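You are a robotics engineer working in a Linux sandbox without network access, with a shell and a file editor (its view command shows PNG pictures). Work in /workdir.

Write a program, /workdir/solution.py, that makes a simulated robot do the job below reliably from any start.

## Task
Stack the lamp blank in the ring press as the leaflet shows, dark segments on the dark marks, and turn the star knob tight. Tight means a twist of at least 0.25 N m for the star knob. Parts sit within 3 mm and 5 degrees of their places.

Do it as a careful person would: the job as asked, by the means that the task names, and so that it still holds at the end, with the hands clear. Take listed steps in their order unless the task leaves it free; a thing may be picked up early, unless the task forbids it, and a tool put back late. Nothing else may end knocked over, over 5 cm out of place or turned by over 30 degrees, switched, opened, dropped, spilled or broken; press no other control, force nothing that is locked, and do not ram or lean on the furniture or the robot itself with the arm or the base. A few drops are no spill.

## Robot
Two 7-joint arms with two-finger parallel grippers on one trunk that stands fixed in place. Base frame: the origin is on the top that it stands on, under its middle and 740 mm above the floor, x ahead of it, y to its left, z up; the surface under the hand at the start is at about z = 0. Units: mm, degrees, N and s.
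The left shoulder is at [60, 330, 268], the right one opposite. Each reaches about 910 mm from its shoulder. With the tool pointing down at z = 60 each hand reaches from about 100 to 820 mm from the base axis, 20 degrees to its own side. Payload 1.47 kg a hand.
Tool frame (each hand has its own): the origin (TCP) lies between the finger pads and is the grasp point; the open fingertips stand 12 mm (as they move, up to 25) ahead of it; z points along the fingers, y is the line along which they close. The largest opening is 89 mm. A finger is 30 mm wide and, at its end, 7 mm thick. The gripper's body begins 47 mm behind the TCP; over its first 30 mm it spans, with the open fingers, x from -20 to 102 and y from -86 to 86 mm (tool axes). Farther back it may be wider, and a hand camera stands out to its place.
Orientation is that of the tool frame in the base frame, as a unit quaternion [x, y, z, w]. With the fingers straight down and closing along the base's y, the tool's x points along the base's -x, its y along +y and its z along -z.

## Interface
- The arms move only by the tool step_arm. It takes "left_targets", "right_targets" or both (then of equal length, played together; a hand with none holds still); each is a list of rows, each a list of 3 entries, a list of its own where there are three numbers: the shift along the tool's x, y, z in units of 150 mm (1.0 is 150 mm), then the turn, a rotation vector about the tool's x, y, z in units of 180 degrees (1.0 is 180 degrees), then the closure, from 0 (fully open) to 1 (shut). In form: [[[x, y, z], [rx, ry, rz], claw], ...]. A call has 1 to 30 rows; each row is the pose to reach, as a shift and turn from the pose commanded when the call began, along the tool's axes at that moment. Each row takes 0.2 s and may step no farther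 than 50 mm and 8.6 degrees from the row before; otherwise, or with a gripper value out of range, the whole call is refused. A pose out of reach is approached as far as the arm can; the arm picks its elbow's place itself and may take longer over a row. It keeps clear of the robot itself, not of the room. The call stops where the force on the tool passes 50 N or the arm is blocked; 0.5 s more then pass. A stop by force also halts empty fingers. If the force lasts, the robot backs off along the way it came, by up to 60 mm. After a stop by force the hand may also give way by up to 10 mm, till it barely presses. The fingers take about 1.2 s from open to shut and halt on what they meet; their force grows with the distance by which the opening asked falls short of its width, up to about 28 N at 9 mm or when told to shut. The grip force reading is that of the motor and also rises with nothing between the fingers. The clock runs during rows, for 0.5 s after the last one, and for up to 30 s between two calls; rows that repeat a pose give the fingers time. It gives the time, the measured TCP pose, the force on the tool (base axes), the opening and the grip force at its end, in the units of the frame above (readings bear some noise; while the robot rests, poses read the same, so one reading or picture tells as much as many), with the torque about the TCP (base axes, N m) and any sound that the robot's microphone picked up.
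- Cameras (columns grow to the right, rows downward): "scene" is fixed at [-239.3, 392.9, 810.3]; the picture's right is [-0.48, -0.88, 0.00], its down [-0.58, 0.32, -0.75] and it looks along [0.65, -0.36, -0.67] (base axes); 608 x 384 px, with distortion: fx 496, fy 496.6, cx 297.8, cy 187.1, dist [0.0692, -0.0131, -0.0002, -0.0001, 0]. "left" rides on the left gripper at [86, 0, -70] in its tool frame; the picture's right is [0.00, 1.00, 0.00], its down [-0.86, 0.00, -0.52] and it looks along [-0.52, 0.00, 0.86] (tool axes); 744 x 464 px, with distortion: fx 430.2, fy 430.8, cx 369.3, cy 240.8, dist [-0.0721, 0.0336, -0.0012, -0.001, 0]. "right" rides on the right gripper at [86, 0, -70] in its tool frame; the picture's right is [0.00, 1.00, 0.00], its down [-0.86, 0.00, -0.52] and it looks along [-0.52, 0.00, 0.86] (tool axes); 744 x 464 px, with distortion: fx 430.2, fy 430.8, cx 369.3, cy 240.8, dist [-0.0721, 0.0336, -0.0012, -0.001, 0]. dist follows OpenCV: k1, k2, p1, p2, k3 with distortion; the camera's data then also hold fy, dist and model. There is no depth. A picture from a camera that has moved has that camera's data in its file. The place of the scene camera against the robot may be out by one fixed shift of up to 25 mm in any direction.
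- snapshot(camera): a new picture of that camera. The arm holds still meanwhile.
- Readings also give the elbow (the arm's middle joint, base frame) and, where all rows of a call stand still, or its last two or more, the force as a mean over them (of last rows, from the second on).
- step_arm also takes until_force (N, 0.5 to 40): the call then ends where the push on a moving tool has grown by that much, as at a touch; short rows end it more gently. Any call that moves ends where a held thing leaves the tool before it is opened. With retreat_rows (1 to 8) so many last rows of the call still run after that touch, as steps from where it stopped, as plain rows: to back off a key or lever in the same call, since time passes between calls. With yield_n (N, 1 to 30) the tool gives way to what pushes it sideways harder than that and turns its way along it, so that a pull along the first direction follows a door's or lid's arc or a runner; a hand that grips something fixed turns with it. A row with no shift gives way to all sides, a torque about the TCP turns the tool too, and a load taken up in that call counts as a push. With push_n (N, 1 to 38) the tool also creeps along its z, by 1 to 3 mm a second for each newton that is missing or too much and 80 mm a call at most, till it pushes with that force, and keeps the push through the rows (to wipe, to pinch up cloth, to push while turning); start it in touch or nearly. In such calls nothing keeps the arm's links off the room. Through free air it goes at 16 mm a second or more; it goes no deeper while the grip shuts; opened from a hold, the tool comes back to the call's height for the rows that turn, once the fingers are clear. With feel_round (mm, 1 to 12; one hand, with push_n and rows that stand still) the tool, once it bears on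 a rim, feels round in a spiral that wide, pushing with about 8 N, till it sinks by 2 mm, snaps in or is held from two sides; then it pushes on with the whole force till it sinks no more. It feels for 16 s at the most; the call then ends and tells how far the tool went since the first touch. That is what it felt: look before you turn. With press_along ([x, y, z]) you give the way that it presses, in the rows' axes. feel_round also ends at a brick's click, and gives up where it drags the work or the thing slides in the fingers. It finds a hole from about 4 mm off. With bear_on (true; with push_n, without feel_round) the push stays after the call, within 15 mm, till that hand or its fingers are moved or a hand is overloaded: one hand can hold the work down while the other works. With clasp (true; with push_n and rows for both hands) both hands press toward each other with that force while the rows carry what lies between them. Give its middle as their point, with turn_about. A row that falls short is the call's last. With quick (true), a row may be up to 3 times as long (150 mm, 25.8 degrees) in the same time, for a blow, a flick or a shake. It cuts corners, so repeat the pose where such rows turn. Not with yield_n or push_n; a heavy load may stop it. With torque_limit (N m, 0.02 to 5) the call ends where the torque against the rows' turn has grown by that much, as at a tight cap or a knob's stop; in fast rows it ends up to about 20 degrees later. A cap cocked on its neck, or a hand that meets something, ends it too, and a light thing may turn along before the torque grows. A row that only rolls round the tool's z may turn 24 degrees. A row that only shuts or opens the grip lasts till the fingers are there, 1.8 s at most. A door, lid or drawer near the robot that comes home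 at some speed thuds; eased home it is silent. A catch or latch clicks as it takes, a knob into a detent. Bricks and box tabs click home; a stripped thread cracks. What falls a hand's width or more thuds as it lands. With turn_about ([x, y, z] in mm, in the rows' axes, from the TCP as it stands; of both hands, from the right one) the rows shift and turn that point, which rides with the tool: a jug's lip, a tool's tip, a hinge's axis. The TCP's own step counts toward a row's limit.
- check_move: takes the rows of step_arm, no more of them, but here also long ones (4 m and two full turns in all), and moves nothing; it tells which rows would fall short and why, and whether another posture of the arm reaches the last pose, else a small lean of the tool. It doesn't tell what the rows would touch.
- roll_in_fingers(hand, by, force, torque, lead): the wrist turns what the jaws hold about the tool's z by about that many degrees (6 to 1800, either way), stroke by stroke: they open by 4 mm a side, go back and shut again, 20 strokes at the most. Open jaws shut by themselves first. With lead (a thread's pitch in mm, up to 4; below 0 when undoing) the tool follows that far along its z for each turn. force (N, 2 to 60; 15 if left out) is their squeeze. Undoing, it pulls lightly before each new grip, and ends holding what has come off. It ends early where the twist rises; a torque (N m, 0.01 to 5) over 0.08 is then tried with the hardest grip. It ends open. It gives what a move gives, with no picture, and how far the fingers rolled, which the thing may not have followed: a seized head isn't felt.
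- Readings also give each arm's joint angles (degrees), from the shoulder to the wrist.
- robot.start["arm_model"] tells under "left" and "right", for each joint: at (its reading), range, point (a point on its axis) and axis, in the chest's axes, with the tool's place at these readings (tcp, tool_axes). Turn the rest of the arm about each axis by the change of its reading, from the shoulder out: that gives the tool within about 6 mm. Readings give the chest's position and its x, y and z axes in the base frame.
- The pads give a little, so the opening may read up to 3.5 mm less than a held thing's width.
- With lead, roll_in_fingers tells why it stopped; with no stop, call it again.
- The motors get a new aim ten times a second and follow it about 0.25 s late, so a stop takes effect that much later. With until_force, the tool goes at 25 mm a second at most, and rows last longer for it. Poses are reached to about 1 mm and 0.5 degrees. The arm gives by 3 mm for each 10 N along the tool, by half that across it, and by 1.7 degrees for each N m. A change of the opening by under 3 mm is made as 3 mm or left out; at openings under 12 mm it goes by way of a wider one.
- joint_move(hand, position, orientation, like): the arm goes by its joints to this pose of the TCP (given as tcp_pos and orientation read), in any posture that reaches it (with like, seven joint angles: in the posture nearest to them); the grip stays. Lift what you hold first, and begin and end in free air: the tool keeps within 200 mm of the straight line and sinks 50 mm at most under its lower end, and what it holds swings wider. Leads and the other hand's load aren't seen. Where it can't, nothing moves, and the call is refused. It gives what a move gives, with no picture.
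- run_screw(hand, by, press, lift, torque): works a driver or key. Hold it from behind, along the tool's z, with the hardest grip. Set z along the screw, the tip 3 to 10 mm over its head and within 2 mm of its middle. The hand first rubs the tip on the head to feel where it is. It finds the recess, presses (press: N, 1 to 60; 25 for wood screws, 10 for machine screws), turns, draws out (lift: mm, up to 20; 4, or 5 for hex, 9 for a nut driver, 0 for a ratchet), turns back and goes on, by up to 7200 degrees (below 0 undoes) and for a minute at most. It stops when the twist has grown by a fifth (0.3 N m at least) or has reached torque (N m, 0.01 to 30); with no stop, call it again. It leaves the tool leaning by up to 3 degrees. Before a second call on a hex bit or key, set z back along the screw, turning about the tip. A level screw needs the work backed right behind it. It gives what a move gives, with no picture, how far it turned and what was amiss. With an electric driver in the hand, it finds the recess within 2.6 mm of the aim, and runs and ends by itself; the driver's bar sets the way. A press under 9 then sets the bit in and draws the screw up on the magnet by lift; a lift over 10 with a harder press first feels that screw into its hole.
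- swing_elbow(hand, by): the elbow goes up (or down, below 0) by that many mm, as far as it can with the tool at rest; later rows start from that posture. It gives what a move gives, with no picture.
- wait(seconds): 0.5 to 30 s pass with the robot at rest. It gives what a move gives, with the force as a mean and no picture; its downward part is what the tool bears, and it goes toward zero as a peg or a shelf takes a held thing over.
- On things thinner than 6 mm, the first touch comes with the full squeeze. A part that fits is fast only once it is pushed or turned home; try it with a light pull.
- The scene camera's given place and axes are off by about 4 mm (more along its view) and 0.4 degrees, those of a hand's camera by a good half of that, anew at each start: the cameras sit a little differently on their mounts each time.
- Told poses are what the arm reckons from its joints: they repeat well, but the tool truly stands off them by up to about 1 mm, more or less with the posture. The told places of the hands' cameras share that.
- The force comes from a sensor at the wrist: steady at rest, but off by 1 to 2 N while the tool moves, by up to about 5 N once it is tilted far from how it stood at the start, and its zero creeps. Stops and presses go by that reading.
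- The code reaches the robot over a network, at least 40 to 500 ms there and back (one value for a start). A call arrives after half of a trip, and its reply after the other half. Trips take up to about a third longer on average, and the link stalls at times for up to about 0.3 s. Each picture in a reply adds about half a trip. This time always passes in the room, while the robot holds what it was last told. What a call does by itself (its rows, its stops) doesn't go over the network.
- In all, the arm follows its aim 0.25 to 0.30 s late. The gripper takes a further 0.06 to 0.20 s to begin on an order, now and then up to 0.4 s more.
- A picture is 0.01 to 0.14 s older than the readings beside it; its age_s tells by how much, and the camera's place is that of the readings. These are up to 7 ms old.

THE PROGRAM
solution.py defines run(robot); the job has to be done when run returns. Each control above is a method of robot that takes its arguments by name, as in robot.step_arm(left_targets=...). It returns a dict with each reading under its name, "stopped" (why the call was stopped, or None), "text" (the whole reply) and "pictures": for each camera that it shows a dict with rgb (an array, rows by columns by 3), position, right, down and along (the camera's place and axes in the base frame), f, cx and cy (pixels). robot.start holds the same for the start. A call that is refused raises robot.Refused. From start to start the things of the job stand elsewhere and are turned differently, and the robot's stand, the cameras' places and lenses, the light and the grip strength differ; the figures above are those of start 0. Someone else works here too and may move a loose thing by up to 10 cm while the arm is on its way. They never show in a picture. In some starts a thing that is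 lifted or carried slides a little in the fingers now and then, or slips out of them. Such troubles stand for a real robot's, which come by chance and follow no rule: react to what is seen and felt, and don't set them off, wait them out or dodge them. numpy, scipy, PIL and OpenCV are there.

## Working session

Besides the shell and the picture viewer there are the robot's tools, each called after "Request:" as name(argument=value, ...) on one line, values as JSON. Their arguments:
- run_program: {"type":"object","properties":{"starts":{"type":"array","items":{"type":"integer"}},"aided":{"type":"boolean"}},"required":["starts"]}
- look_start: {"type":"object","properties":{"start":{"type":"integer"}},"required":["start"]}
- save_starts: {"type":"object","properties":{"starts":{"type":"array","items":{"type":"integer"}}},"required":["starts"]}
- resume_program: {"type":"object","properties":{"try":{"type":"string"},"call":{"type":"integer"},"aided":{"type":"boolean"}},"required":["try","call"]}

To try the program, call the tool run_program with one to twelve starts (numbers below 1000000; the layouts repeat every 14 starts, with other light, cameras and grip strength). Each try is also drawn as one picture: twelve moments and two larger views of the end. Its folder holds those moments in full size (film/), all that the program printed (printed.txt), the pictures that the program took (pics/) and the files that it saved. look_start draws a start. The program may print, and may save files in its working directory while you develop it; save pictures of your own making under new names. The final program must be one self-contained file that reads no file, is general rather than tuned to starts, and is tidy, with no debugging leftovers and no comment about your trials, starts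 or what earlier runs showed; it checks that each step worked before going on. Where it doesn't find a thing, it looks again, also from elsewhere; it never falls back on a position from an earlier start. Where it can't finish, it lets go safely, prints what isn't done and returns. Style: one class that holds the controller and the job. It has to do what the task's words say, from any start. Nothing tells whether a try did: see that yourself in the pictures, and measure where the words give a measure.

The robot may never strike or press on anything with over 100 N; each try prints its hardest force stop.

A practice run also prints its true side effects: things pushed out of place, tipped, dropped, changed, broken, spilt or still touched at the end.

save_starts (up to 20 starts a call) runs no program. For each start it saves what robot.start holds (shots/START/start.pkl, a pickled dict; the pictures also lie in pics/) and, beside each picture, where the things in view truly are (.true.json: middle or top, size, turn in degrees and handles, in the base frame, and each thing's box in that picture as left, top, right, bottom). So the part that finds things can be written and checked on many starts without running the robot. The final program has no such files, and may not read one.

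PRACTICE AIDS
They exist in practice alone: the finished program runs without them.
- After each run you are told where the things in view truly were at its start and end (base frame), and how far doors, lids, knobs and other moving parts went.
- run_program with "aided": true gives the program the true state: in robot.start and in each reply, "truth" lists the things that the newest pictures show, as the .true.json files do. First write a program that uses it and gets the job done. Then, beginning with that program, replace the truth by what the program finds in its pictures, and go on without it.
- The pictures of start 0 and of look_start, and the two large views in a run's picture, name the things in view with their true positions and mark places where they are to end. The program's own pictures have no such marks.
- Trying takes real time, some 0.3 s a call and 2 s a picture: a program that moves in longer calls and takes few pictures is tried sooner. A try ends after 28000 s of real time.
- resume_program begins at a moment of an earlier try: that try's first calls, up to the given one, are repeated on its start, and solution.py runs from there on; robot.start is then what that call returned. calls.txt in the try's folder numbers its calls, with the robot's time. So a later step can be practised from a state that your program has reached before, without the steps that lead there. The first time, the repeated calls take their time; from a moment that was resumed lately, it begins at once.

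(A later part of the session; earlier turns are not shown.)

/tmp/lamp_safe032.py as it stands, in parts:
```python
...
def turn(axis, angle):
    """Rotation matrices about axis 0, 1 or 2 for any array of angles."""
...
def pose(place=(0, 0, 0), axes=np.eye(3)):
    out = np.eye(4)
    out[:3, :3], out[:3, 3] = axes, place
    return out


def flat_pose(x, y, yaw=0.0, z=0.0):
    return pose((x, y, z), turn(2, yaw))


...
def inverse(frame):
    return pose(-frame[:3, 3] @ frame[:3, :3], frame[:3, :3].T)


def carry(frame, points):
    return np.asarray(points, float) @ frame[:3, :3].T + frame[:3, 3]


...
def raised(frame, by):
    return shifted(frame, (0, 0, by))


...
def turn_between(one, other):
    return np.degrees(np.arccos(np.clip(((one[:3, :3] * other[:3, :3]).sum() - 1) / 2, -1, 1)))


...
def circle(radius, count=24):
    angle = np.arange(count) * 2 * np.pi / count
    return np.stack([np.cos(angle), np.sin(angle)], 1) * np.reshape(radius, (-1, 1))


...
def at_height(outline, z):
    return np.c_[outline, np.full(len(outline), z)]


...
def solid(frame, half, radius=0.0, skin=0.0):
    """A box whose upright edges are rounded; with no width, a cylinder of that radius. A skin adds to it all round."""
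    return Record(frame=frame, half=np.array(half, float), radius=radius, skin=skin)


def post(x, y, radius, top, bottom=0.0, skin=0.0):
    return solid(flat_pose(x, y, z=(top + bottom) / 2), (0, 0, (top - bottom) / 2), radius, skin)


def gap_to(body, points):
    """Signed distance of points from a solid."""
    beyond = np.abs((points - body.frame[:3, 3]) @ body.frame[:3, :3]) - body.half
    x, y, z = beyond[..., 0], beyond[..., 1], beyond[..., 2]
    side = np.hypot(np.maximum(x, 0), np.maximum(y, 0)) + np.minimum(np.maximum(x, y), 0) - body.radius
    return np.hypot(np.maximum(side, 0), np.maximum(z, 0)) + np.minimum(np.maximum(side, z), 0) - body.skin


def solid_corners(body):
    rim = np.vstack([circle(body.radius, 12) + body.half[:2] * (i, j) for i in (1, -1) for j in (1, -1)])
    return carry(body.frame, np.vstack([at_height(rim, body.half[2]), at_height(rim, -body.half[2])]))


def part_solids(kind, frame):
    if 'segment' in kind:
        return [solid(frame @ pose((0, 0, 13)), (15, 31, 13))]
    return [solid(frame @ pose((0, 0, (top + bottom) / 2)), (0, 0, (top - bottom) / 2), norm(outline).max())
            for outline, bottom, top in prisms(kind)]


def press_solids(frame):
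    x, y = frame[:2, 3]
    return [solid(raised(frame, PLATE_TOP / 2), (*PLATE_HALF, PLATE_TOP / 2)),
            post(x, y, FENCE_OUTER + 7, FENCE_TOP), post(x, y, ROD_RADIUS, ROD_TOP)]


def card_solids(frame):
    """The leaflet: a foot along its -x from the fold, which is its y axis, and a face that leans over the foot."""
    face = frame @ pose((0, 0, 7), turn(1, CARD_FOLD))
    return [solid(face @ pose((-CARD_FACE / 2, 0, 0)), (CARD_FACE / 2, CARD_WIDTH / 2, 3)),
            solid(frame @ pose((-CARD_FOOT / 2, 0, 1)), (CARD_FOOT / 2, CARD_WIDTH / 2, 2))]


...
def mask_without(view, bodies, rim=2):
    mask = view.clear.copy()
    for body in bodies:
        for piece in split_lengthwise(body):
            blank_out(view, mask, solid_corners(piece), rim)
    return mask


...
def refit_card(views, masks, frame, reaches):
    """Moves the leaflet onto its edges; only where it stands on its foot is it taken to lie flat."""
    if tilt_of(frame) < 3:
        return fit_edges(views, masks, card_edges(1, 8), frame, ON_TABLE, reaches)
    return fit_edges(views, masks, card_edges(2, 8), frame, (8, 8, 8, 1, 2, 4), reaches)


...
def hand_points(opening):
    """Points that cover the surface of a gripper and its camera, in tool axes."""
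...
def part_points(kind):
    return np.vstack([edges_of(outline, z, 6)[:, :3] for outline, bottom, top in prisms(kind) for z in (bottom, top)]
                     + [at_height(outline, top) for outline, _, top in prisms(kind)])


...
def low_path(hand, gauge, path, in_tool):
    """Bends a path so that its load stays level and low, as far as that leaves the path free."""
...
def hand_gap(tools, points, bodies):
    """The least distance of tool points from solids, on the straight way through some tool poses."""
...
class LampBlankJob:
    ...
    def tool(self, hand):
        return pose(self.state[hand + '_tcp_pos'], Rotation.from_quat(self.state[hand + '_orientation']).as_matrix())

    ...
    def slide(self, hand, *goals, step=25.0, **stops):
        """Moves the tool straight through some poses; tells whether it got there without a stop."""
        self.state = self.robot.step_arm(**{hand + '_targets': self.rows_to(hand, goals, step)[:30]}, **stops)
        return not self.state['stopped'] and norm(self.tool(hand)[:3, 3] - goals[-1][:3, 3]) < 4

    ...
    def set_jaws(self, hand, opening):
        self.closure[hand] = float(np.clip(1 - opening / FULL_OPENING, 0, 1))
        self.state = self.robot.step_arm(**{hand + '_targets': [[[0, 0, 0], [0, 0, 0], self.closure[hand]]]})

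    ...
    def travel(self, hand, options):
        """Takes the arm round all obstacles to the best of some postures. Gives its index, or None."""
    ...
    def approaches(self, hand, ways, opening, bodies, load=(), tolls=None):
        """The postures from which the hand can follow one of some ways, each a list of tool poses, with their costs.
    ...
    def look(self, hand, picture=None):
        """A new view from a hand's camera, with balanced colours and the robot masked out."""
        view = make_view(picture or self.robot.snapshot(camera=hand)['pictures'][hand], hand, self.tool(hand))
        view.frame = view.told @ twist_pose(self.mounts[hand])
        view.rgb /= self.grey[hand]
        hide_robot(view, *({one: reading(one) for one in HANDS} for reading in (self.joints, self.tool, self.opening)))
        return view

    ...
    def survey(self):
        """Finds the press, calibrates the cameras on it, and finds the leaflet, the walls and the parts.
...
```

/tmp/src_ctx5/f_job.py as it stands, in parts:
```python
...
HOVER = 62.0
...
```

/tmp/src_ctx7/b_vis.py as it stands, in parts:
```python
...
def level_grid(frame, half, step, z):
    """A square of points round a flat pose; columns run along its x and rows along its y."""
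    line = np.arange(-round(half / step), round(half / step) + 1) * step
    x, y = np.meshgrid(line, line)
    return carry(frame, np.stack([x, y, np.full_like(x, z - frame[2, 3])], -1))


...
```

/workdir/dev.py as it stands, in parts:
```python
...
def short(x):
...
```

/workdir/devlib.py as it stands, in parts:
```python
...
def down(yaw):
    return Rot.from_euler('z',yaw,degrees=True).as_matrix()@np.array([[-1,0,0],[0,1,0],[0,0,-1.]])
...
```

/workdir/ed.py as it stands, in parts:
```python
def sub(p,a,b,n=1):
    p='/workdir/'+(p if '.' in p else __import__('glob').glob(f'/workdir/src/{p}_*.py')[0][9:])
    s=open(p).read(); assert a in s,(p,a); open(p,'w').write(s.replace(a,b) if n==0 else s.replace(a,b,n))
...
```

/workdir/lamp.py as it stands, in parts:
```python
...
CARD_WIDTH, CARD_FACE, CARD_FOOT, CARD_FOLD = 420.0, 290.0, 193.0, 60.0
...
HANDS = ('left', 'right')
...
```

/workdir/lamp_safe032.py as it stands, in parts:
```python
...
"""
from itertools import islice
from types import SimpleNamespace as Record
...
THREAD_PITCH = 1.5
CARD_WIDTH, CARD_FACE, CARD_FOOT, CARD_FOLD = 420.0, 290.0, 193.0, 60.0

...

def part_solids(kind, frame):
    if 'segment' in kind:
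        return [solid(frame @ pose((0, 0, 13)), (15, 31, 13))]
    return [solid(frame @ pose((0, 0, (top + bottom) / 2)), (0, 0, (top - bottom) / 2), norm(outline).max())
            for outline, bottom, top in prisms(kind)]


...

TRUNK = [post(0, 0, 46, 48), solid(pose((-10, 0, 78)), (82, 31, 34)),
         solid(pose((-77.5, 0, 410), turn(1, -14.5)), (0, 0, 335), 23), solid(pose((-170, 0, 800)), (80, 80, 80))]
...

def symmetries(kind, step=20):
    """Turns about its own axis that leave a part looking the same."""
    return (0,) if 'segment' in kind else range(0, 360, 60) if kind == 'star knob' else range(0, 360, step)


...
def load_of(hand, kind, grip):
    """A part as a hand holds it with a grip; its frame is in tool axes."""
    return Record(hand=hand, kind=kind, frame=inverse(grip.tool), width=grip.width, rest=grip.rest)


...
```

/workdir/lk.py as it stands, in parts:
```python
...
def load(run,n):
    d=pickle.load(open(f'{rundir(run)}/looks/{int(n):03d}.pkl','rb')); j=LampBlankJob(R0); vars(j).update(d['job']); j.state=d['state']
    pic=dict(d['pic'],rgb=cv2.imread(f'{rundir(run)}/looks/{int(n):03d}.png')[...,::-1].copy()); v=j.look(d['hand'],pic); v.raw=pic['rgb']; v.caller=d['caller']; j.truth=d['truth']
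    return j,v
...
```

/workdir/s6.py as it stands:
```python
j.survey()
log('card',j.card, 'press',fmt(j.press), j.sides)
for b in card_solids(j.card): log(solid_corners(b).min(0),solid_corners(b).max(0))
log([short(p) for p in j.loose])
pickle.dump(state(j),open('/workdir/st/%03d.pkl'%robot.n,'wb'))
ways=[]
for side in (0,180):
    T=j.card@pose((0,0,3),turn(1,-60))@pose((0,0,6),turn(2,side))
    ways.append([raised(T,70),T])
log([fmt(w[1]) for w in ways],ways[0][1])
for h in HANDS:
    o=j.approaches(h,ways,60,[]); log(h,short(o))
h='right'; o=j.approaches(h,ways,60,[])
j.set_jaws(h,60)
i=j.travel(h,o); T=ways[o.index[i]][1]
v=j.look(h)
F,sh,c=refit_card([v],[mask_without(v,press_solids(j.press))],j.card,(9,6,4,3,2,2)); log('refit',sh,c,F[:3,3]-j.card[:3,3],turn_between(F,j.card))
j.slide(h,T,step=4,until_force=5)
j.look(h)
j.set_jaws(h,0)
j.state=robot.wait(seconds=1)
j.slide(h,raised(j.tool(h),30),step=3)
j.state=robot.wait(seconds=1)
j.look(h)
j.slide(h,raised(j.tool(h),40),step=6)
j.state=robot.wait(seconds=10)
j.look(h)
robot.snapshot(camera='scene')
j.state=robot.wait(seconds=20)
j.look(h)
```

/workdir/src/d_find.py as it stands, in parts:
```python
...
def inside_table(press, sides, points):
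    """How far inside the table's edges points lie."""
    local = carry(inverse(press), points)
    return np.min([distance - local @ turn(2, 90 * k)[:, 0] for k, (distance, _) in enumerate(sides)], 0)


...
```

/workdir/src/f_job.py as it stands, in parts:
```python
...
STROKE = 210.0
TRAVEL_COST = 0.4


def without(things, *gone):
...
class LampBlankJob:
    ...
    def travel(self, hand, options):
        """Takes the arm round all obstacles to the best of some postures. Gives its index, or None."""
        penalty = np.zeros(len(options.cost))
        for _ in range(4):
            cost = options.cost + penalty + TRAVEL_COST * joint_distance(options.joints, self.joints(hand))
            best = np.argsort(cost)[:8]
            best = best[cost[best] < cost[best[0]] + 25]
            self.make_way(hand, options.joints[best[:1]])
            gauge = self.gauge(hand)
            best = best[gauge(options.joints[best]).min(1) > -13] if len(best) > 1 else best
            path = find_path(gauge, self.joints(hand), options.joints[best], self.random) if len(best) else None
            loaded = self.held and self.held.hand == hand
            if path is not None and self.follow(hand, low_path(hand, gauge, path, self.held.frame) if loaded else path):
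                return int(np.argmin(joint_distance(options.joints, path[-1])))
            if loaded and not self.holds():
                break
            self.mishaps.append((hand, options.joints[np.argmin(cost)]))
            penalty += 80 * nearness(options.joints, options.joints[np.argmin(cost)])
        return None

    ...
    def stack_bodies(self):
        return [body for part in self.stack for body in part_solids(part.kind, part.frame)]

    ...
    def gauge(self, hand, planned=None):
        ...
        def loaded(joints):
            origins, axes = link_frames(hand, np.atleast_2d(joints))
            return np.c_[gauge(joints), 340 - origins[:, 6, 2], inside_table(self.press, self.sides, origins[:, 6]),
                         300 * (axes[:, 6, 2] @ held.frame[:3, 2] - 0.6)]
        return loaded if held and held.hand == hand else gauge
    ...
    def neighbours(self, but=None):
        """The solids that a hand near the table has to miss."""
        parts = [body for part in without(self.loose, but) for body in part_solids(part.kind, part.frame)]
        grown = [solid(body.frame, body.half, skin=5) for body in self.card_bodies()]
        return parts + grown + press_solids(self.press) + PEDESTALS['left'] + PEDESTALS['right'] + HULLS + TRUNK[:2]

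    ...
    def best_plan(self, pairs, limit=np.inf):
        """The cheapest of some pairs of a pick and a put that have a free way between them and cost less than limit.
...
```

```bash
cd /workdir && cut -c1-260 runs/034_start3/log.txt | grep -v "^  new" | tail -42
```

```text
  #3 look left by look_round
  #4 t6 joint l  dq4 p[314.2 233.2 388.8] F[-0.1  0.3  0. ] M[-4. -1.  1.] op88.8 g0.1  
  #5 look left by look_round
  #6 t9 joint l  dq6 p[314.2 233.  388.6] F[-0.3 -0.3  0.1] M[ 5. -4.  1.] op88.8 g0.0  
  #7 look left by look_round
  #8 look right by look_round
  #9 t12 joint r  dq1 p[460.9 -43.8 360.4] F[0.1 0.2 0. ] M[-2.  0.  0.] op88.8 g0.0  
  #10 look right by look_round
  #11 t15 joint r  dq3 p[460.8 -43.7 360. ] F[ 0.   0.  -0.1] M[1. 1. 1.] op88.8 g0.1  
  #12 look right by look_round
  #13 t18 joint r  dq4 p[460.9 -44.  359.9] F[ 0.1 -0.1  0.2] M[2. 1. 1.] op88.8 g0.0  
  #14 look right by look_round
card [[  0.2  -0.1   1.  527.2]
 [ -0.   -1.   -0.1 -42.7]
 [  1.    0.   -0.2 215.3]
 [  0.    0.    0.    1. ]] press (411.2,53.9,0.0 y-0.1 t0.0) [(np.float64(654.0), True), (np.float64(360.0), np.False_), (np.float64(651.0), np.False_), (np.float64(543.0), np.True_)]
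[ 512.8 -272.1   10.2] [763.5 166.  216.2]
[ 461.1 -252.1   26.8] [549.3 170.4 216. ]
['dark segment(844.4,77.6,0.0 y-68.4 t0.0)', 'dark segment(810.1,263.6,0.0 y-94.5 t0.0)', 'dark segment(686.8,335.7,0.0 y47.4 t0.0)', 'middle ring(308.3,-125.9,0.0 y0.0 t0.0)', 'pale segment(258.7,197.4,0.0 y-151.1 t0.0)', 'pale segment(-104.3,171.0,0.0 y-93.3
['(531.8,-43.1,208.9 y-5.2 t163.8)', '(531.8,-43.1,208.9 y174.8 t163.8)'] [[  1.   -0.1   0.3 531.8]
 [ -0.1  -1.   -0.  -43.1]
 [  0.3   0.   -1.  208.9]
 [  0.    0.    0.    1. ]]
left opts56 c0
right opts76 c0
  #15 t32 step_ r 1  p[460.9 -44.  359.9] F[-0.1  0.   0. ] M[ 0. -1.  1.] op60.1 g0.0  
  #16 t34 joint r  dq5 p[531.8 -43.2 278.8] F[0.1 0.1 0.2] M[0. 3. 2.] op60.1 g0.0  
  #17 look right by <module>
refit 0.8513513513513513 63 [12.6 -2.1 -0.4] 5.036799672814151
  #18 t38 step_ r 18 {'until_force': 5} p[531.5 -42.3 233.2] F[-0.4 -0.9  1.6] M[4. 4. 4.] op60.1 g0.1 STOP stopped in row 14 (right hand): the force on the tool changed by as much as was asked 
  #19 look right by <module>
  #20 t41 step_ r 1  p[532.2 -43.9 236.4] F[-1.1 -1.4  5.6] M[-5.  5.  0.] op0.0 g18.0  
  #21 t43 wait r  {'seconds': 1} p[532.2 -43.8 236.4] F[-0.9 -1.4  5.8] M[-5.  7.  1.] op0.0 g17.9  
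  #22 t44 step_ r 10  p[531.7 -42.7 243.7] F[-0.1  0.1  0.2] M[-1.  1.  1.] op0.0 g18.6 STOP stopped in row 4 (right hand): the held thing left the tool 
  #23 t46 wait r  {'seconds': 1} p[531.7 -42.7 243.6] F[-0.1 -0.1 -0.1] M[2. 0. 2.] op0.0 g18.5  
  #24 look right by <module>
  #25 t48 step_ r 7  p[531.8 -42.4 283.6] F[0.3 0.3 0.1] M[-3.  6.  0.] op0.0 g18.9  
  #26 t59 wait r  {'seconds': 10} p[531.9 -42.5 283.6] F[0.2 0.2 0. ] M[-2.  4.  1.] op0.0 g18.4  
  #27 look right by <module>
  #29 t80 wait r  {'seconds': 20} p[531.9 -42.5 283.6] F[0.1 0.1 0. ] M[0. 3. 1.] op0.0 g18.7  
  #30 look right by <module>
END stack 0 real 76s
```

View /workdir/runs/034_start3/film.png

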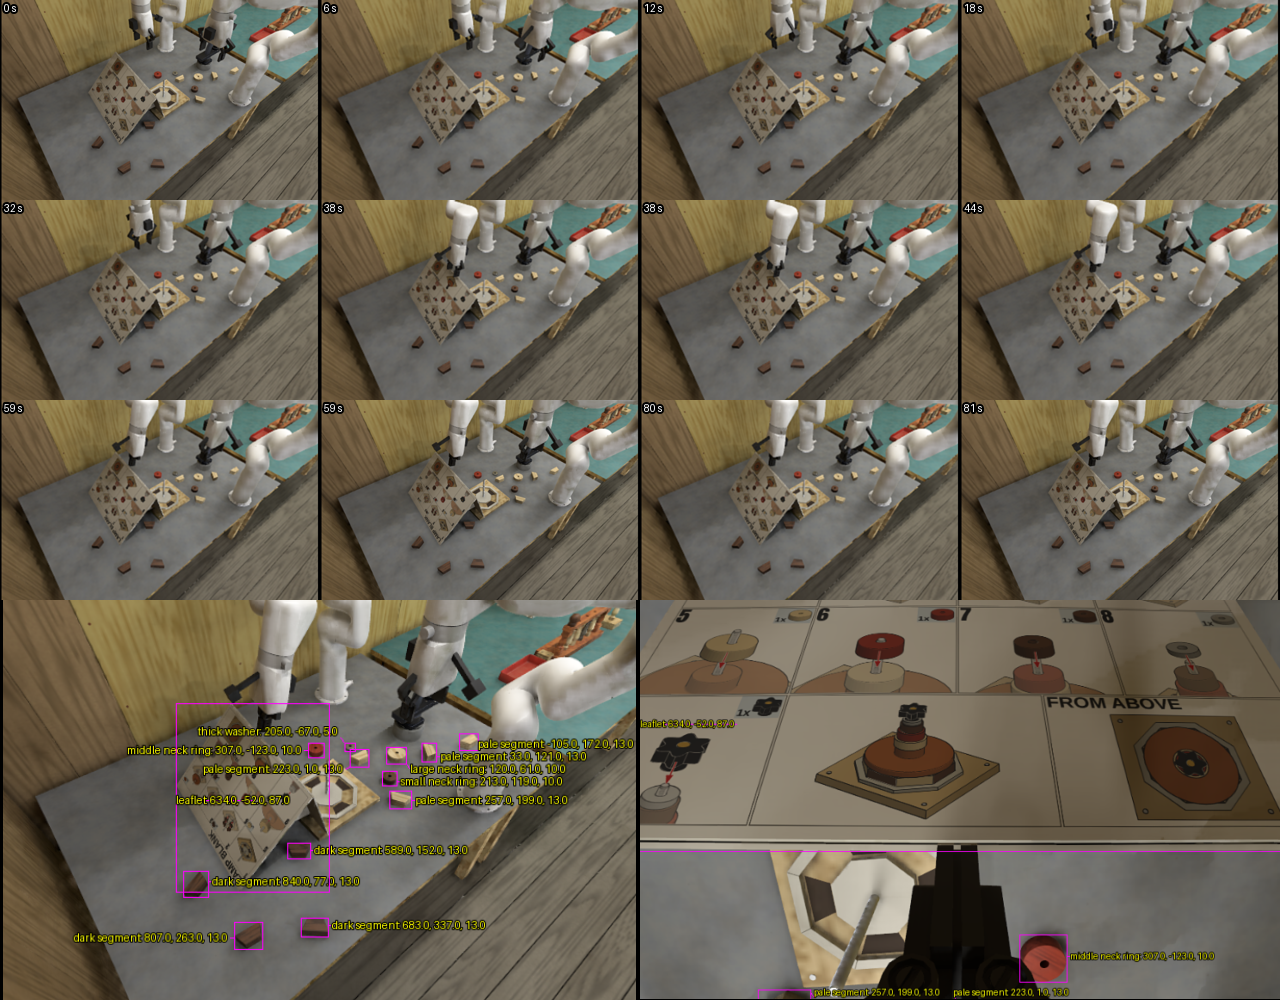

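```bash
cd /workdir && sed -i 's/for side in (0,180):/for side in (90,270):/' s6.py && python3 - <<'E'
s=open('s6.py').read()
s=s.replace("T=j.card@pose((0,0,3),turn(1,-60))@pose((0,0,6),turn(2,side))","T=j.card@pose((0,0,3),turn(1,-60))@pose((0,0,2),turn(2,side))")
open('s6.py','w').write(s)
E
```

```text
(no output)
```

Request:
run_program(starts=[3], aided=true)

```text
start 3: the program ran to its end; ended at 81 s after 30 calls; force stops 0; side effects: none; picture: runs/035_start3/film.png
truly, at the start (base frame, mm): dark segment middle [589.0, 152.0, 13.0], turned -39.0 degrees; pale segment middle [223.0, 1.0, 13.0], turned -7.0 degrees; dark segment middle [840.0, 77.0, 13.0], turned 23.0 degrees; pale segment middle [33.0, 121.0, 13.0], turned 54.0 degrees; dark segment middle [683.0, 337.0, 13.0], turned 138.0 degrees; pale segment middle [-105.0, 172.0, 13.0], turned -3.0 degrees; dark segment middle [807.0, 263.0, 13.0], turned -7.0 degrees; pale segment middle [257.0, 199.0, 13.0], turned -61.0 degrees; shoulder disc middle [630.0, -58.0, 18.0], turned -115.0 degrees; large neck ring middle [120.0, 61.0, 10.0], turned 68.0 degrees; middle neck ring middle [307.0, -123.0, 10.0], turned 53.0 degrees; small neck ring middle [213.0, 119.0, 10.0], turned 39.0 degrees; thick washer middle [205.0, -67.0, 5.0], turned 41.0 degrees; leaflet middle [633.0, -52.0, 87.0], turned -95.0 degrees
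truly, at the end (base frame, mm): dark segment middle [589.0, 152.0, 13.0], turned -39.0 degrees; pale segment middle [223.0, 1.0, 13.0], turned -7.0 degrees; dark segment middle [840.0, 77.0, 13.0], turned 23.0 degrees; pale segment middle [33.0, 121.0, 13.0], turned 54.0 degrees; dark segment middle [683.0, 337.0, 13.0], turned 138.0 degrees; pale segment middle [-105.0, 172.0, 13.0], turned -3.0 degrees; dark segment middle [807.0, 263.0, 13.0], turned -7.0 degrees; pale segment middle [257.0, 199.0, 13.0], turned -61.0 degrees; shoulder disc middle [630.0, -58.0, 18.0], turned -115.0 degrees; large neck ring middle [120.0, 61.0, 10.0], turned 68.0 degrees; middle neck ring middle [307.0, -123.0, 10.0], turned 53.0 degrees; small neck ring middle [213.0, 119.0, 10.0], turned 39.0 degrees; thick washer middle [205.0, -67.0, 5.0], turned 41.0 degrees; star knob middle [683.0, 103.0, 15.0], turned 158.0 degrees; leaflet middle [639.0, -52.0, 87.0], turned -95.0 degrees
stack 0 real 74
```

```bash
cd /workdir && cut -c1-260 runs/035_start3/log.txt | grep -v "^  new" | tail -18; python3 - <<'E'
import cv2,numpy as np
ims=[cv2.imread(f'/workdir/runs/035_start3/looks/{n:03d}.png') for n in (17,19,24,27)]
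cv2.imwrite('/workdir/pics/a.png',np.vstack([np.hstack(ims[:2]),np.hstack(ims[2:])]))
E
```

```text
right opts80 c0
  #15 t32 step_ r 1  p[460.7 -43.9 360. ] F[0.1 0.  0.3] M[-1.  2.  0.] op60.1 g0.1  
  #16 t34 joint r  dq2 p[530.4 -43.4 283. ] F[-0.3  0.2  0.1] M[-1. -3.  1.] op60.1 g0.1  
  #17 look right by <module>
refit 0.620253164556962 49 [4.1 8.8 3.1] 1.9294853018426326
  #18 t39 step_ r 18 {'until_force': 5} p[530.3 -43.1 212.6] F[ 0.3 -0.1  0.1] M[2. 7. 2.] op60.1 g0.1  
  #19 look right by <module>
  #20 t41 step_ r 1  p[530.7 -43.3 212.8] F[-0.1  0.5  0.9] M[-2.  3.  4.] op30.0 g23.9  
  #21 t42 wait r  {'seconds': 1} p[530.7 -43.3 212.8] F[0.  0.6 0.9] M[2. 1. 4.] op30.0 g23.9  
  #22 t45 step_ r 11  p[531.2 -43.8 238.9] F[-0.2 -0.1  0.3] M[ 2. -1.  2.] op0.0 g19.7 STOP stopped in row 10 (right hand): the held thing left the tool 
  #23 t46 wait r  {'seconds': 1} p[531.2 -43.9 238.8] F[0.  0.2 0. ] M[-2.  2.  1.] op0.0 g19.2  
  #24 look right by <module>
  #25 t49 step_ r 7  p[530.9 -44.3 278.7] F[-0.1  0.1  0.1] M[-1.  0.  1.] op0.0 g19.5  
  #26 t60 wait r  {'seconds': 10} p[531.  -44.3 278.4] F[-0.1 -0.1  0.1] M[1. 1. 2.] op0.0 g19.5  
  #27 look right by <module>
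  #29 t81 wait r  {'seconds': 20} p[531.  -44.3 278.4] F[-0.2  0.   0.2] M[1. 0. 1.] op0.0 g20.0  
  #30 look right by <module>
END stack 0 real 74s
```

View /workdir/pics/a.png

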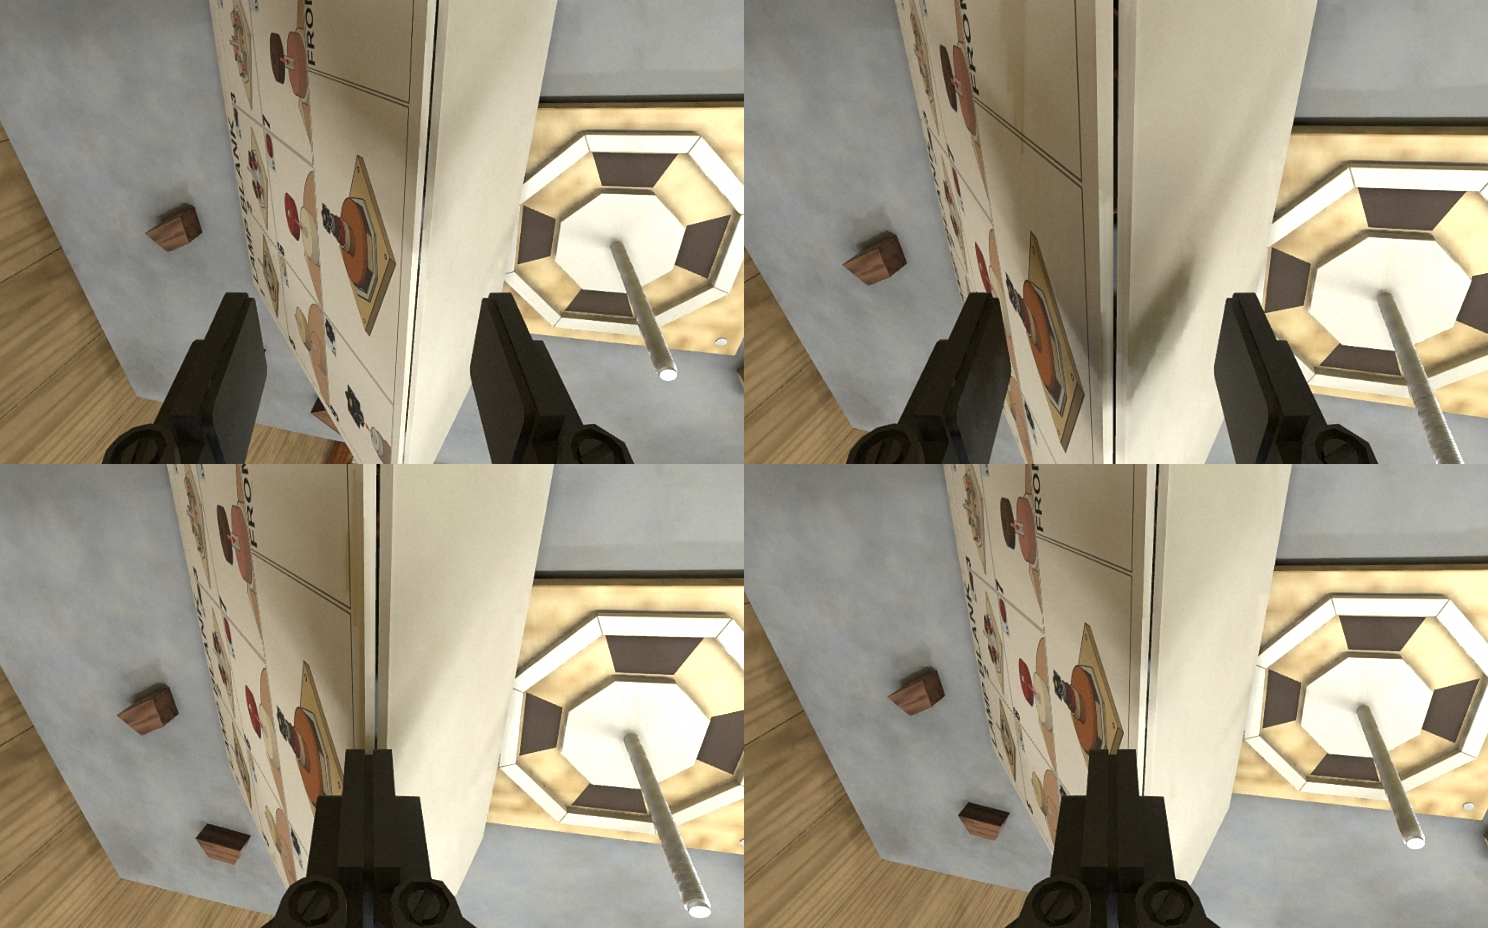

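```bash
cd /workdir && cat > s6.py <<'E'
j.survey()
log('card',j.card, 'press',fmt(j.press), j.sides)
face=j.card@pose((0,0,7),turn(1,60))
ways=[]
for end in (1,-1):
  for lean in (0,25,45):
    for flip in (0,180):
        # tool z along -end*y of the face, tool y along its normal
        A=np.array([[1,0,0],[0,0,1],[0,-1,0.]]).T if end==1 else np.array([[1,0,0],[0,0,-1],[0,1,0.]]).T
        A=np.c_[np.cross([0,0,1],[0,-end,0]),[0,0,1],[0,-end,0]]
        T=face@pose((-75,end*(210-10),0),turn(2,-end*lean)@A@turn(2,flip))
        ways.append([T@pose((0,0,-75)),T])
for w in ways: log(fmt(w[1]),w[1][:3,2])
card=j.card; j.card=None
for h in HANDS:
    o=j.approaches(h,ways,40,[]); log(h,short(o),o and [(k,round(o.cost[o.index==k].min())) for k in set(o.index)])
h='left'; o=j.approaches(h,ways,40,[]); j.card=card
j.set_jaws(h,40)
i=j.travel(h,o); T=ways[o.index[i]][1]; log('way',o.index[i])
v=j.look(h)
F,sh,c=refit_card([v],[mask_without(v,press_solids(j.press))],j.card,(9,6,4,3,2,2)); log('refit',sh,c,F[:3,3]-j.card[:3,3],turn_between(F,j.card))
j.slide(h,T,step=4,until_force=5)
j.look(h)
j.state=robot.wait(seconds=1)
j.set_jaws(h,0)
j.state=robot.wait(seconds=1)
j.slide(h,raised(j.tool(h),30),step=3)
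j.state=robot.wait(seconds=1)
j.look(h)
j.slide(h,raised(j.tool(h),40),step=6)
j.state=robot.wait(seconds=10)
j.look(h)
robot.snapshot(camera='scene')
j.state=robot.wait(seconds=20)
j.look(h)
E
```

```text
(no output)
```

Request:
run_program(starts=[3], aided=true)

```text
start 3: the program ran to its end; ended at 86 s after 33 calls; force stops 0; side effects: lamp leaflet is still touched; picture: runs/036_start3/film.png
truly, at the start (base frame, mm): dark segment middle [589.0, 152.0, 13.0], turned -39.0 degrees; pale segment middle [223.0, 1.0, 13.0], turned -7.0 degrees; dark segment middle [840.0, 77.0, 13.0], turned 23.0 degrees; pale segment middle [33.0, 121.0, 13.0], turned 54.0 degrees; dark segment middle [683.0, 337.0, 13.0], turned 138.0 degrees; pale segment middle [-105.0, 172.0, 13.0], turned -3.0 degrees; dark segment middle [807.0, 263.0, 13.0], turned -7.0 degrees; pale segment middle [257.0, 199.0, 13.0], turned -61.0 degrees; shoulder disc middle [630.0, -58.0, 18.0], turned -115.0 degrees; large neck ring middle [120.0, 61.0, 10.0], turned 68.0 degrees; middle neck ring middle [307.0, -123.0, 10.0], turned 53.0 degrees; small neck ring middle [213.0, 119.0, 10.0], turned 39.0 degrees; thick washer middle [205.0, -67.0, 5.0], turned 41.0 degrees; leaflet middle [633.0, -52.0, 87.0], turned -95.0 degrees
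truly, at the end (base frame, mm): dark segment middle [589.0, 152.0, 13.0], turned -39.0 degrees; pale segment middle [223.0, 1.0, 13.0], turned -7.0 degrees; dark segment middle [840.0, 77.0, 13.0], turned 23.0 degrees; pale segment middle [33.0, 121.0, 13.0], turned 54.0 degrees; dark segment middle [683.0, 337.0, 13.0], turned 138.0 degrees; pale segment middle [-105.0, 172.0, 13.0], turned -3.0 degrees; dark segment middle [807.0, 263.0, 13.0], turned -7.0 degrees; pale segment middle [257.0, 199.0, 13.0], turned -61.0 degrees; shoulder disc middle [630.0, -58.0, 18.0], turned -115.0 degrees; large neck ring middle [120.0, 61.0, 10.0], turned 68.0 degrees; middle neck ring middle [307.0, -123.0, 10.0], turned 53.0 degrees; small neck ring middle [213.0, 119.0, 10.0], turned 39.0 degrees; thick washer middle [205.0, -67.0, 5.0], turned 41.0 degrees; star knob middle [683.0, 103.0, 15.0], turned 158.0 degrees; leaflet middle [634.0, -51.0, 156.0], turned -96.0 degrees
stack 0 real 91
```

```bash
cd /workdir && cut -c1-220 runs/036_start3/log.txt | grep -v "^  new" | tail -24; python3 - <<'E'
import cv2,numpy as np,glob
fs=sorted(glob.glob('/workdir/runs/036_start3/looks/*.png'))[-5:]; print(fs)
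ims=[cv2.imread(f) for f in fs[:3]]
sc=cv2.resize(cv2.imread(sorted(glob.glob('/workdir/runs/036_start3/pics/*scene.png'))[-1]),(744,464))
cv2.imwrite('/workdir/pics/a.png',np.vstack([np.hstack(ims[:2]),np.hstack([ims[2],sc])]))
E
```

```text
(605.9,150.6,161.3 y-131.0 t119.3) [ 0.4 -0.8 -0.5]
left opts184 c0 [(np.int64(6), 74), (np.int64(7), 178), (np.int64(8), 0), (np.int64(9), 0), (np.int64(10), 0), (np.int64(11), 0)]
right None None
  #15 t32 step_ l 1  p[314.3 233.1 388.7] F[-0.1  0.2  0.4] M[-2. -2.  1.] op39.6 g0.1  
  #16 t33 joint l  dq2 p[402.7 222.  404.1] F[-0.2  0.5 -0.2] M[-9. -3.  1.] op39.6 g0.1  
  #17 t35 joint l  dq2 p[511.9 229.4 355.2] F[-0.2  0.2 -0.2] M[-3. -2.  4.] op39.6 g0.0  
  #18 t37 joint l  dq1 p[589.3 220.2 182.5] F[0.1 0.4 0.3] M[ 3.  2. -3.] op39.6 g0.1  
way 8
  #19 look left by <module>
refit 0.5503875968992248 71 [-3.8  0.  -5.3] 1.3876932982898984
  #20 t41 step_ l 19 {'until_force': 5} p[606.3 150.8 161.6] F[-0.4  0.4  0.3] M[ 1. -1.  4.] op39.6 g0.2  
  #21 look left by <module>
  #22 t43 wait r  {'seconds': 1} p[460.8 -43.7 359.9] F[-0.1 -0.1  0.2] M[ 2. -1.  1.] op88.8 g0.0  
  #23 t45 step_ l 1  p[605.9 150.7 161.3] F[-0.3  0.2  0.1] M[ 5. -9. -3.] op3.2 g21.5  
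  #24 t46 wait r  {'seconds': 1} p[460.8 -43.7 359.9] F[ 0.  -0.1  0.1] M[2. 0. 1.] op88.8 g0.0  
  #25 t49 step_ l 11  p[606.5 150.8 191.9] F[-0.2  0.2 -2.8] M[51. -7.  3.] op3.2 g21.4  
  #26 t51 wait r  {'seconds': 1} p[460.8 -43.7 359.9] F[ 0.2 -0.1  0.2] M[2. 3. 1.] op88.8 g0.0  
  #27 look left by <module>
  #28 t54 step_ l 7  p[606.6 151.2 231.7] F[-0.4  0.2 -2.9] M[50. -8.  6.] op3.2 g21.0  
  #29 t64 wait r  {'seconds': 10} p[460.8 -43.7 359.9] F[0.1 0.  0.2] M[1. 2. 1.] op88.8 g0.1  
  #30 look left by <module>
  #32 t85 wait r  {'seconds': 20} p[460.8 -43.7 359.9] F[-0.1 -0.1  0.1] M[1. 0. 1.] op88.8 g0.1  
  #33 look left by <module>
END stack 0 real 91s
['/workdir/runs/036_start3/looks/019.png', '/workdir/runs/036_start3/looks/021.png', '/workdir/runs/036_start3/looks/027.png', '/workdir/runs/036_start3/looks/030.png', '/workdir/runs/036_start3/looks/033.png']
```

View /workdir/pics/a.png

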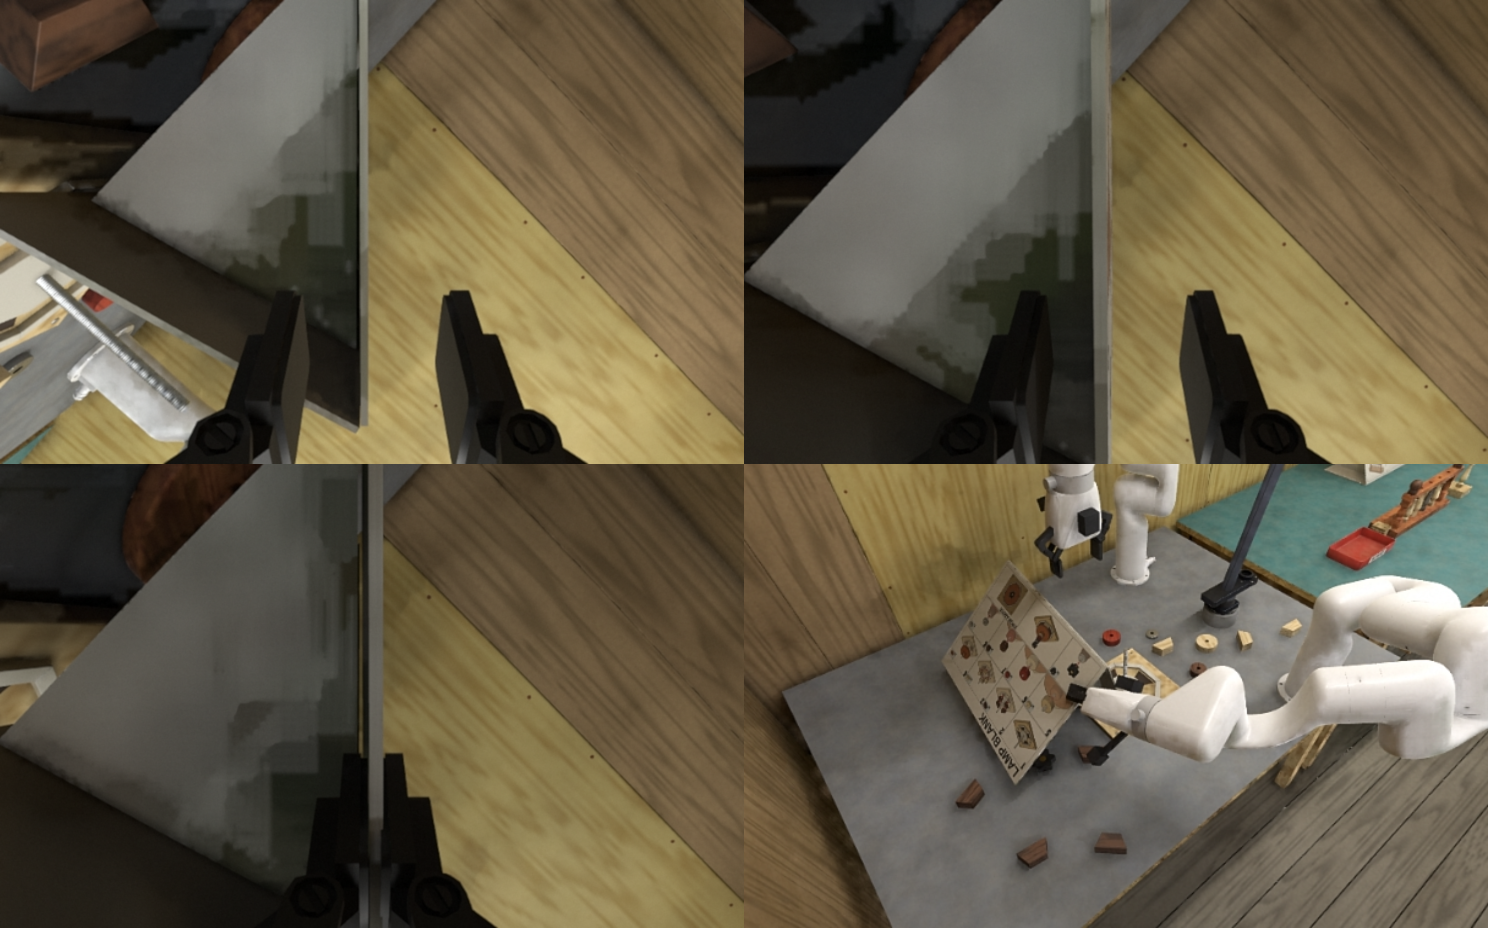

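```bash
cd /workdir
cat > /tmp/e1.py <<'E'
from ed import *
sub('a',"= 420.0, 290.0, 193.0, 60.0","= 420.0, 297.0, 193.0, 60.0")
sub('a',"from itertools import islice","from itertools import islice, product")
sub('a',"""def part_solids(kind, frame):
    if 'segment' in kind:""","""def part_solids(kind, frame):
    if kind == 'leaflet':
        return card_solids(frame)
    if 'segment' in kind:""")
sub('a',"""TRUNK = [post(0, 0, 46, 48)""","""# The leaflet's pose where it lies pitched like a tent with its fold over the origin, and the room that it then takes.
TENT = pose((0, 0, 191), turn(1, 261))
TENT_ROOM = solid(pose((-105, 0, 95)), (135, CARD_WIDTH / 2, 95))

TRUNK = [post(0, 0, 46, 48)""")
sub('e',"""def symmetries(""","""def card_grips():
    \"\"\"The grips that take the leaflet's face by a side edge, abreast of its centre of weight.\"\"\"
    face = card_solids(np.eye(4))[0].frame
    return [Record(tool=face @ pose((CARD_FACE / 2 - 75, end * (CARD_WIDTH / 2 - 13), 0),
                                    turn(2, -end * lean) @ turn(0, 90 * end) @ turn(2, roll)), width=2.5, rest=TENT)
            for end, lean, roll in product((1, -1), (-15, 10, 28, 45), (0, 180))]


def card_way(tool):
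    \"\"\"The tool poses by which a hand comes along its fingers to a grip on the leaflet and lifts it.\"\"\"
    return [tool @ pose((0, 0, -70)), tool, raised(tool, HOVER)]


def symmetries(""")
sub('e',"""    \"\"\"A part as a hand holds it with a grip; its frame is in tool axes.\"\"\"
    return Record(hand=hand, kind=kind, frame=inverse(grip.tool), width=grip.width, rest=grip.rest)
""","""    \"\"\"A thing as a hand holds it with a grip; its frame is in tool axes.\"\"\"
    return Record(hand=hand, kind=kind, frame=inverse(grip.tool), width=grip.width, rest=grip.rest)


def footing(load):
    \"\"\"The frame, in tool axes, that lies flat on the table when a load is put down.\"\"\"
    return load.frame @ inverse(load.rest)
""")
sub('f',"low_path(hand, gauge, path, self.held.frame)","low_path(hand, gauge, path, footing(self.held))")
sub('f',"axes[:, 6, 2] @ held.frame[:3, 2] - 0.6","axes[:, 6, 2] @ footing(held)[:3, 2] - 0.6")
sub('f',"TRAVEL_COST = 0.4\n","TRAVEL_COST = 0.4\nCARD_JAWS = 50.0\n")
s=open('/workdir/src/f_job.py').read()
s+='''
    def plan_card(self, spots):
        """How to take the leaflet to one of some spots, which are given with their costs."""
        card, self.card, pairs = self.card, None, []
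        bodies = self.neighbours() + self.stack_bodies()
        for hand, grip in product(HANDS, card_grips()):
            ways = [card_way(card @ grip.tool)]
            own = hand_gap(ways[0][:2], hand_points(CARD_JAWS), card_solids(card))
            pick = self.approaches(hand, ways, CARD_JAWS, bodies) if own > 4 else None
            if pick:
                ways = [card_way(spot @ TENT @ grip.tool)[::-1] for spot, _ in spots]
                put = self.approaches(hand, ways, CARD_JAWS, bodies, card_solids(inverse(grip.tool)), [cost for _, cost in spots])
                pairs.append((Record(**vars(pick), hand=hand, part=Record(kind='leaflet'), grip=grip, put=put, ways=ways), put))
        plan, self.card = self.best_plan(pairs), card
        return plan

    def card_spots(self):
        """Free places for the pitched leaflet, well off the press, the parts and what it covers now, with their costs."""
        taken = [carry(part.frame, part_points(part.kind))[::9] for part in self.loose]
        taken += [carry(self.card @ inverse(TENT) @ TENT_ROOM.frame, at_height(circle(1, 40) * (110, 200), -80)),
                  carry(self.press, at_height(circle(170), 10))] + [solid_corners(body) for body in self.neighbours()[-12:]]
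        points, taken, spots = level_grid(self.press, 640, 20, 0).reshape(-1, 3), np.vstack(taken), []
        for yaw in range(0, 360, 10):
            corners = points[:, None] + solid_corners(TENT_ROOM)[::12] @ turn(2, yaw).T
            inside = points[inside_table(self.press, self.sides, corners).min(1) > 25]
            room = gap_to(TENT_ROOM, (taken - inside[:, None]) @ turn(2, yaw)).min(1)
            spots += [(flat_pose(*point[:2], yaw), 3 * max(90 - gap, 0)) for point, gap in zip(inside, room) if gap > 20]
        return spots
'''
open('/workdir/src/f_job.py','w').write(s)
E
PYTHONPATH=.:$PYTHONPATH python3 /tmp/e1.py && python3 build.py && cat t4.py && grep -n "def inside_table" -A12 src/d_find.py && grep -n "def level_grid" -A8 src/b_vis.py; ls st
```

```text
from ds import *
import time
from truth import layout
ims=[]
for k in range(14):
    V,P=calibrated(k); t=time.time()
    masks=[mask_without(v,press_solids(P)) for v in V]
    C=find_card(V,masks); t1=time.time()
    if C is None: continue
    masks=[mask_without(v,press_solids(P)+card_solids(C),6) for v in V]
    S=find_table(V,masks,P)
    cs=np.vstack([solid_corners(b) for b in card_solids(C)]); loc=cs@turn(2,yaw_of(C)); mid=turn(2,yaw_of(C))@((loc.max(0)+loc.min(0))/2)
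    tr=[(t['centre'],t['yaw']) for t in layout(k) if t['name']=='leaflet']
    print(k,mid,yaw_of(C).round(1),tilt_of(C).round(1),tr,[(int(a),bool(b)) for a,b in S],np.round([t1-t,time.time()-t1],1))
    if k in (1,3):
        for v,m in zip(V,masks):
            im=show(v,m); ims.append(cv2.resize(im,None,fx=.62,fy=.62,interpolation=cv2.INTER_AREA))
save('a',grid(ims,4))
86:def inside_table(press, sides, points):
87-    """How far inside the table's edges points lie."""
88-    local = carry(inverse(press), points)
89-    return np.min([distance - local @ turn(2, 90 * k)[:, 0] for k, (distance, _) in enumerate(sides)], 0)
90-
91-
92-def wood_image(view):
93-    """1 where a view shows wood, 0 where it shows the grey table."""
94-    bright, warm = tones(view.rgb)
95-    return ramp(warm + 0.08 * ramp(bright, 1.3, 1.7), 0.07, 0.15)
96-
97-
98-def stencil(view, kind, frame, step, half):
44:def level_grid(frame, half, step, z):
45-    """A square of points round a flat pose; columns run along its x and rows along its y."""
46-    line = np.arange(-round(half / step), round(half / step) + 1) * step
47-    x, y = np.meshgrid(line, line)
48-    return carry(frame, np.stack([x, y, np.full_like(x, z - frame[2, 3])], -1))
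49-
50-
51-def blank_out(view, mask, corners, rim=0):
52-    """Clears the outline of a convex body from a mask."""
014.pkl
272.pkl
```

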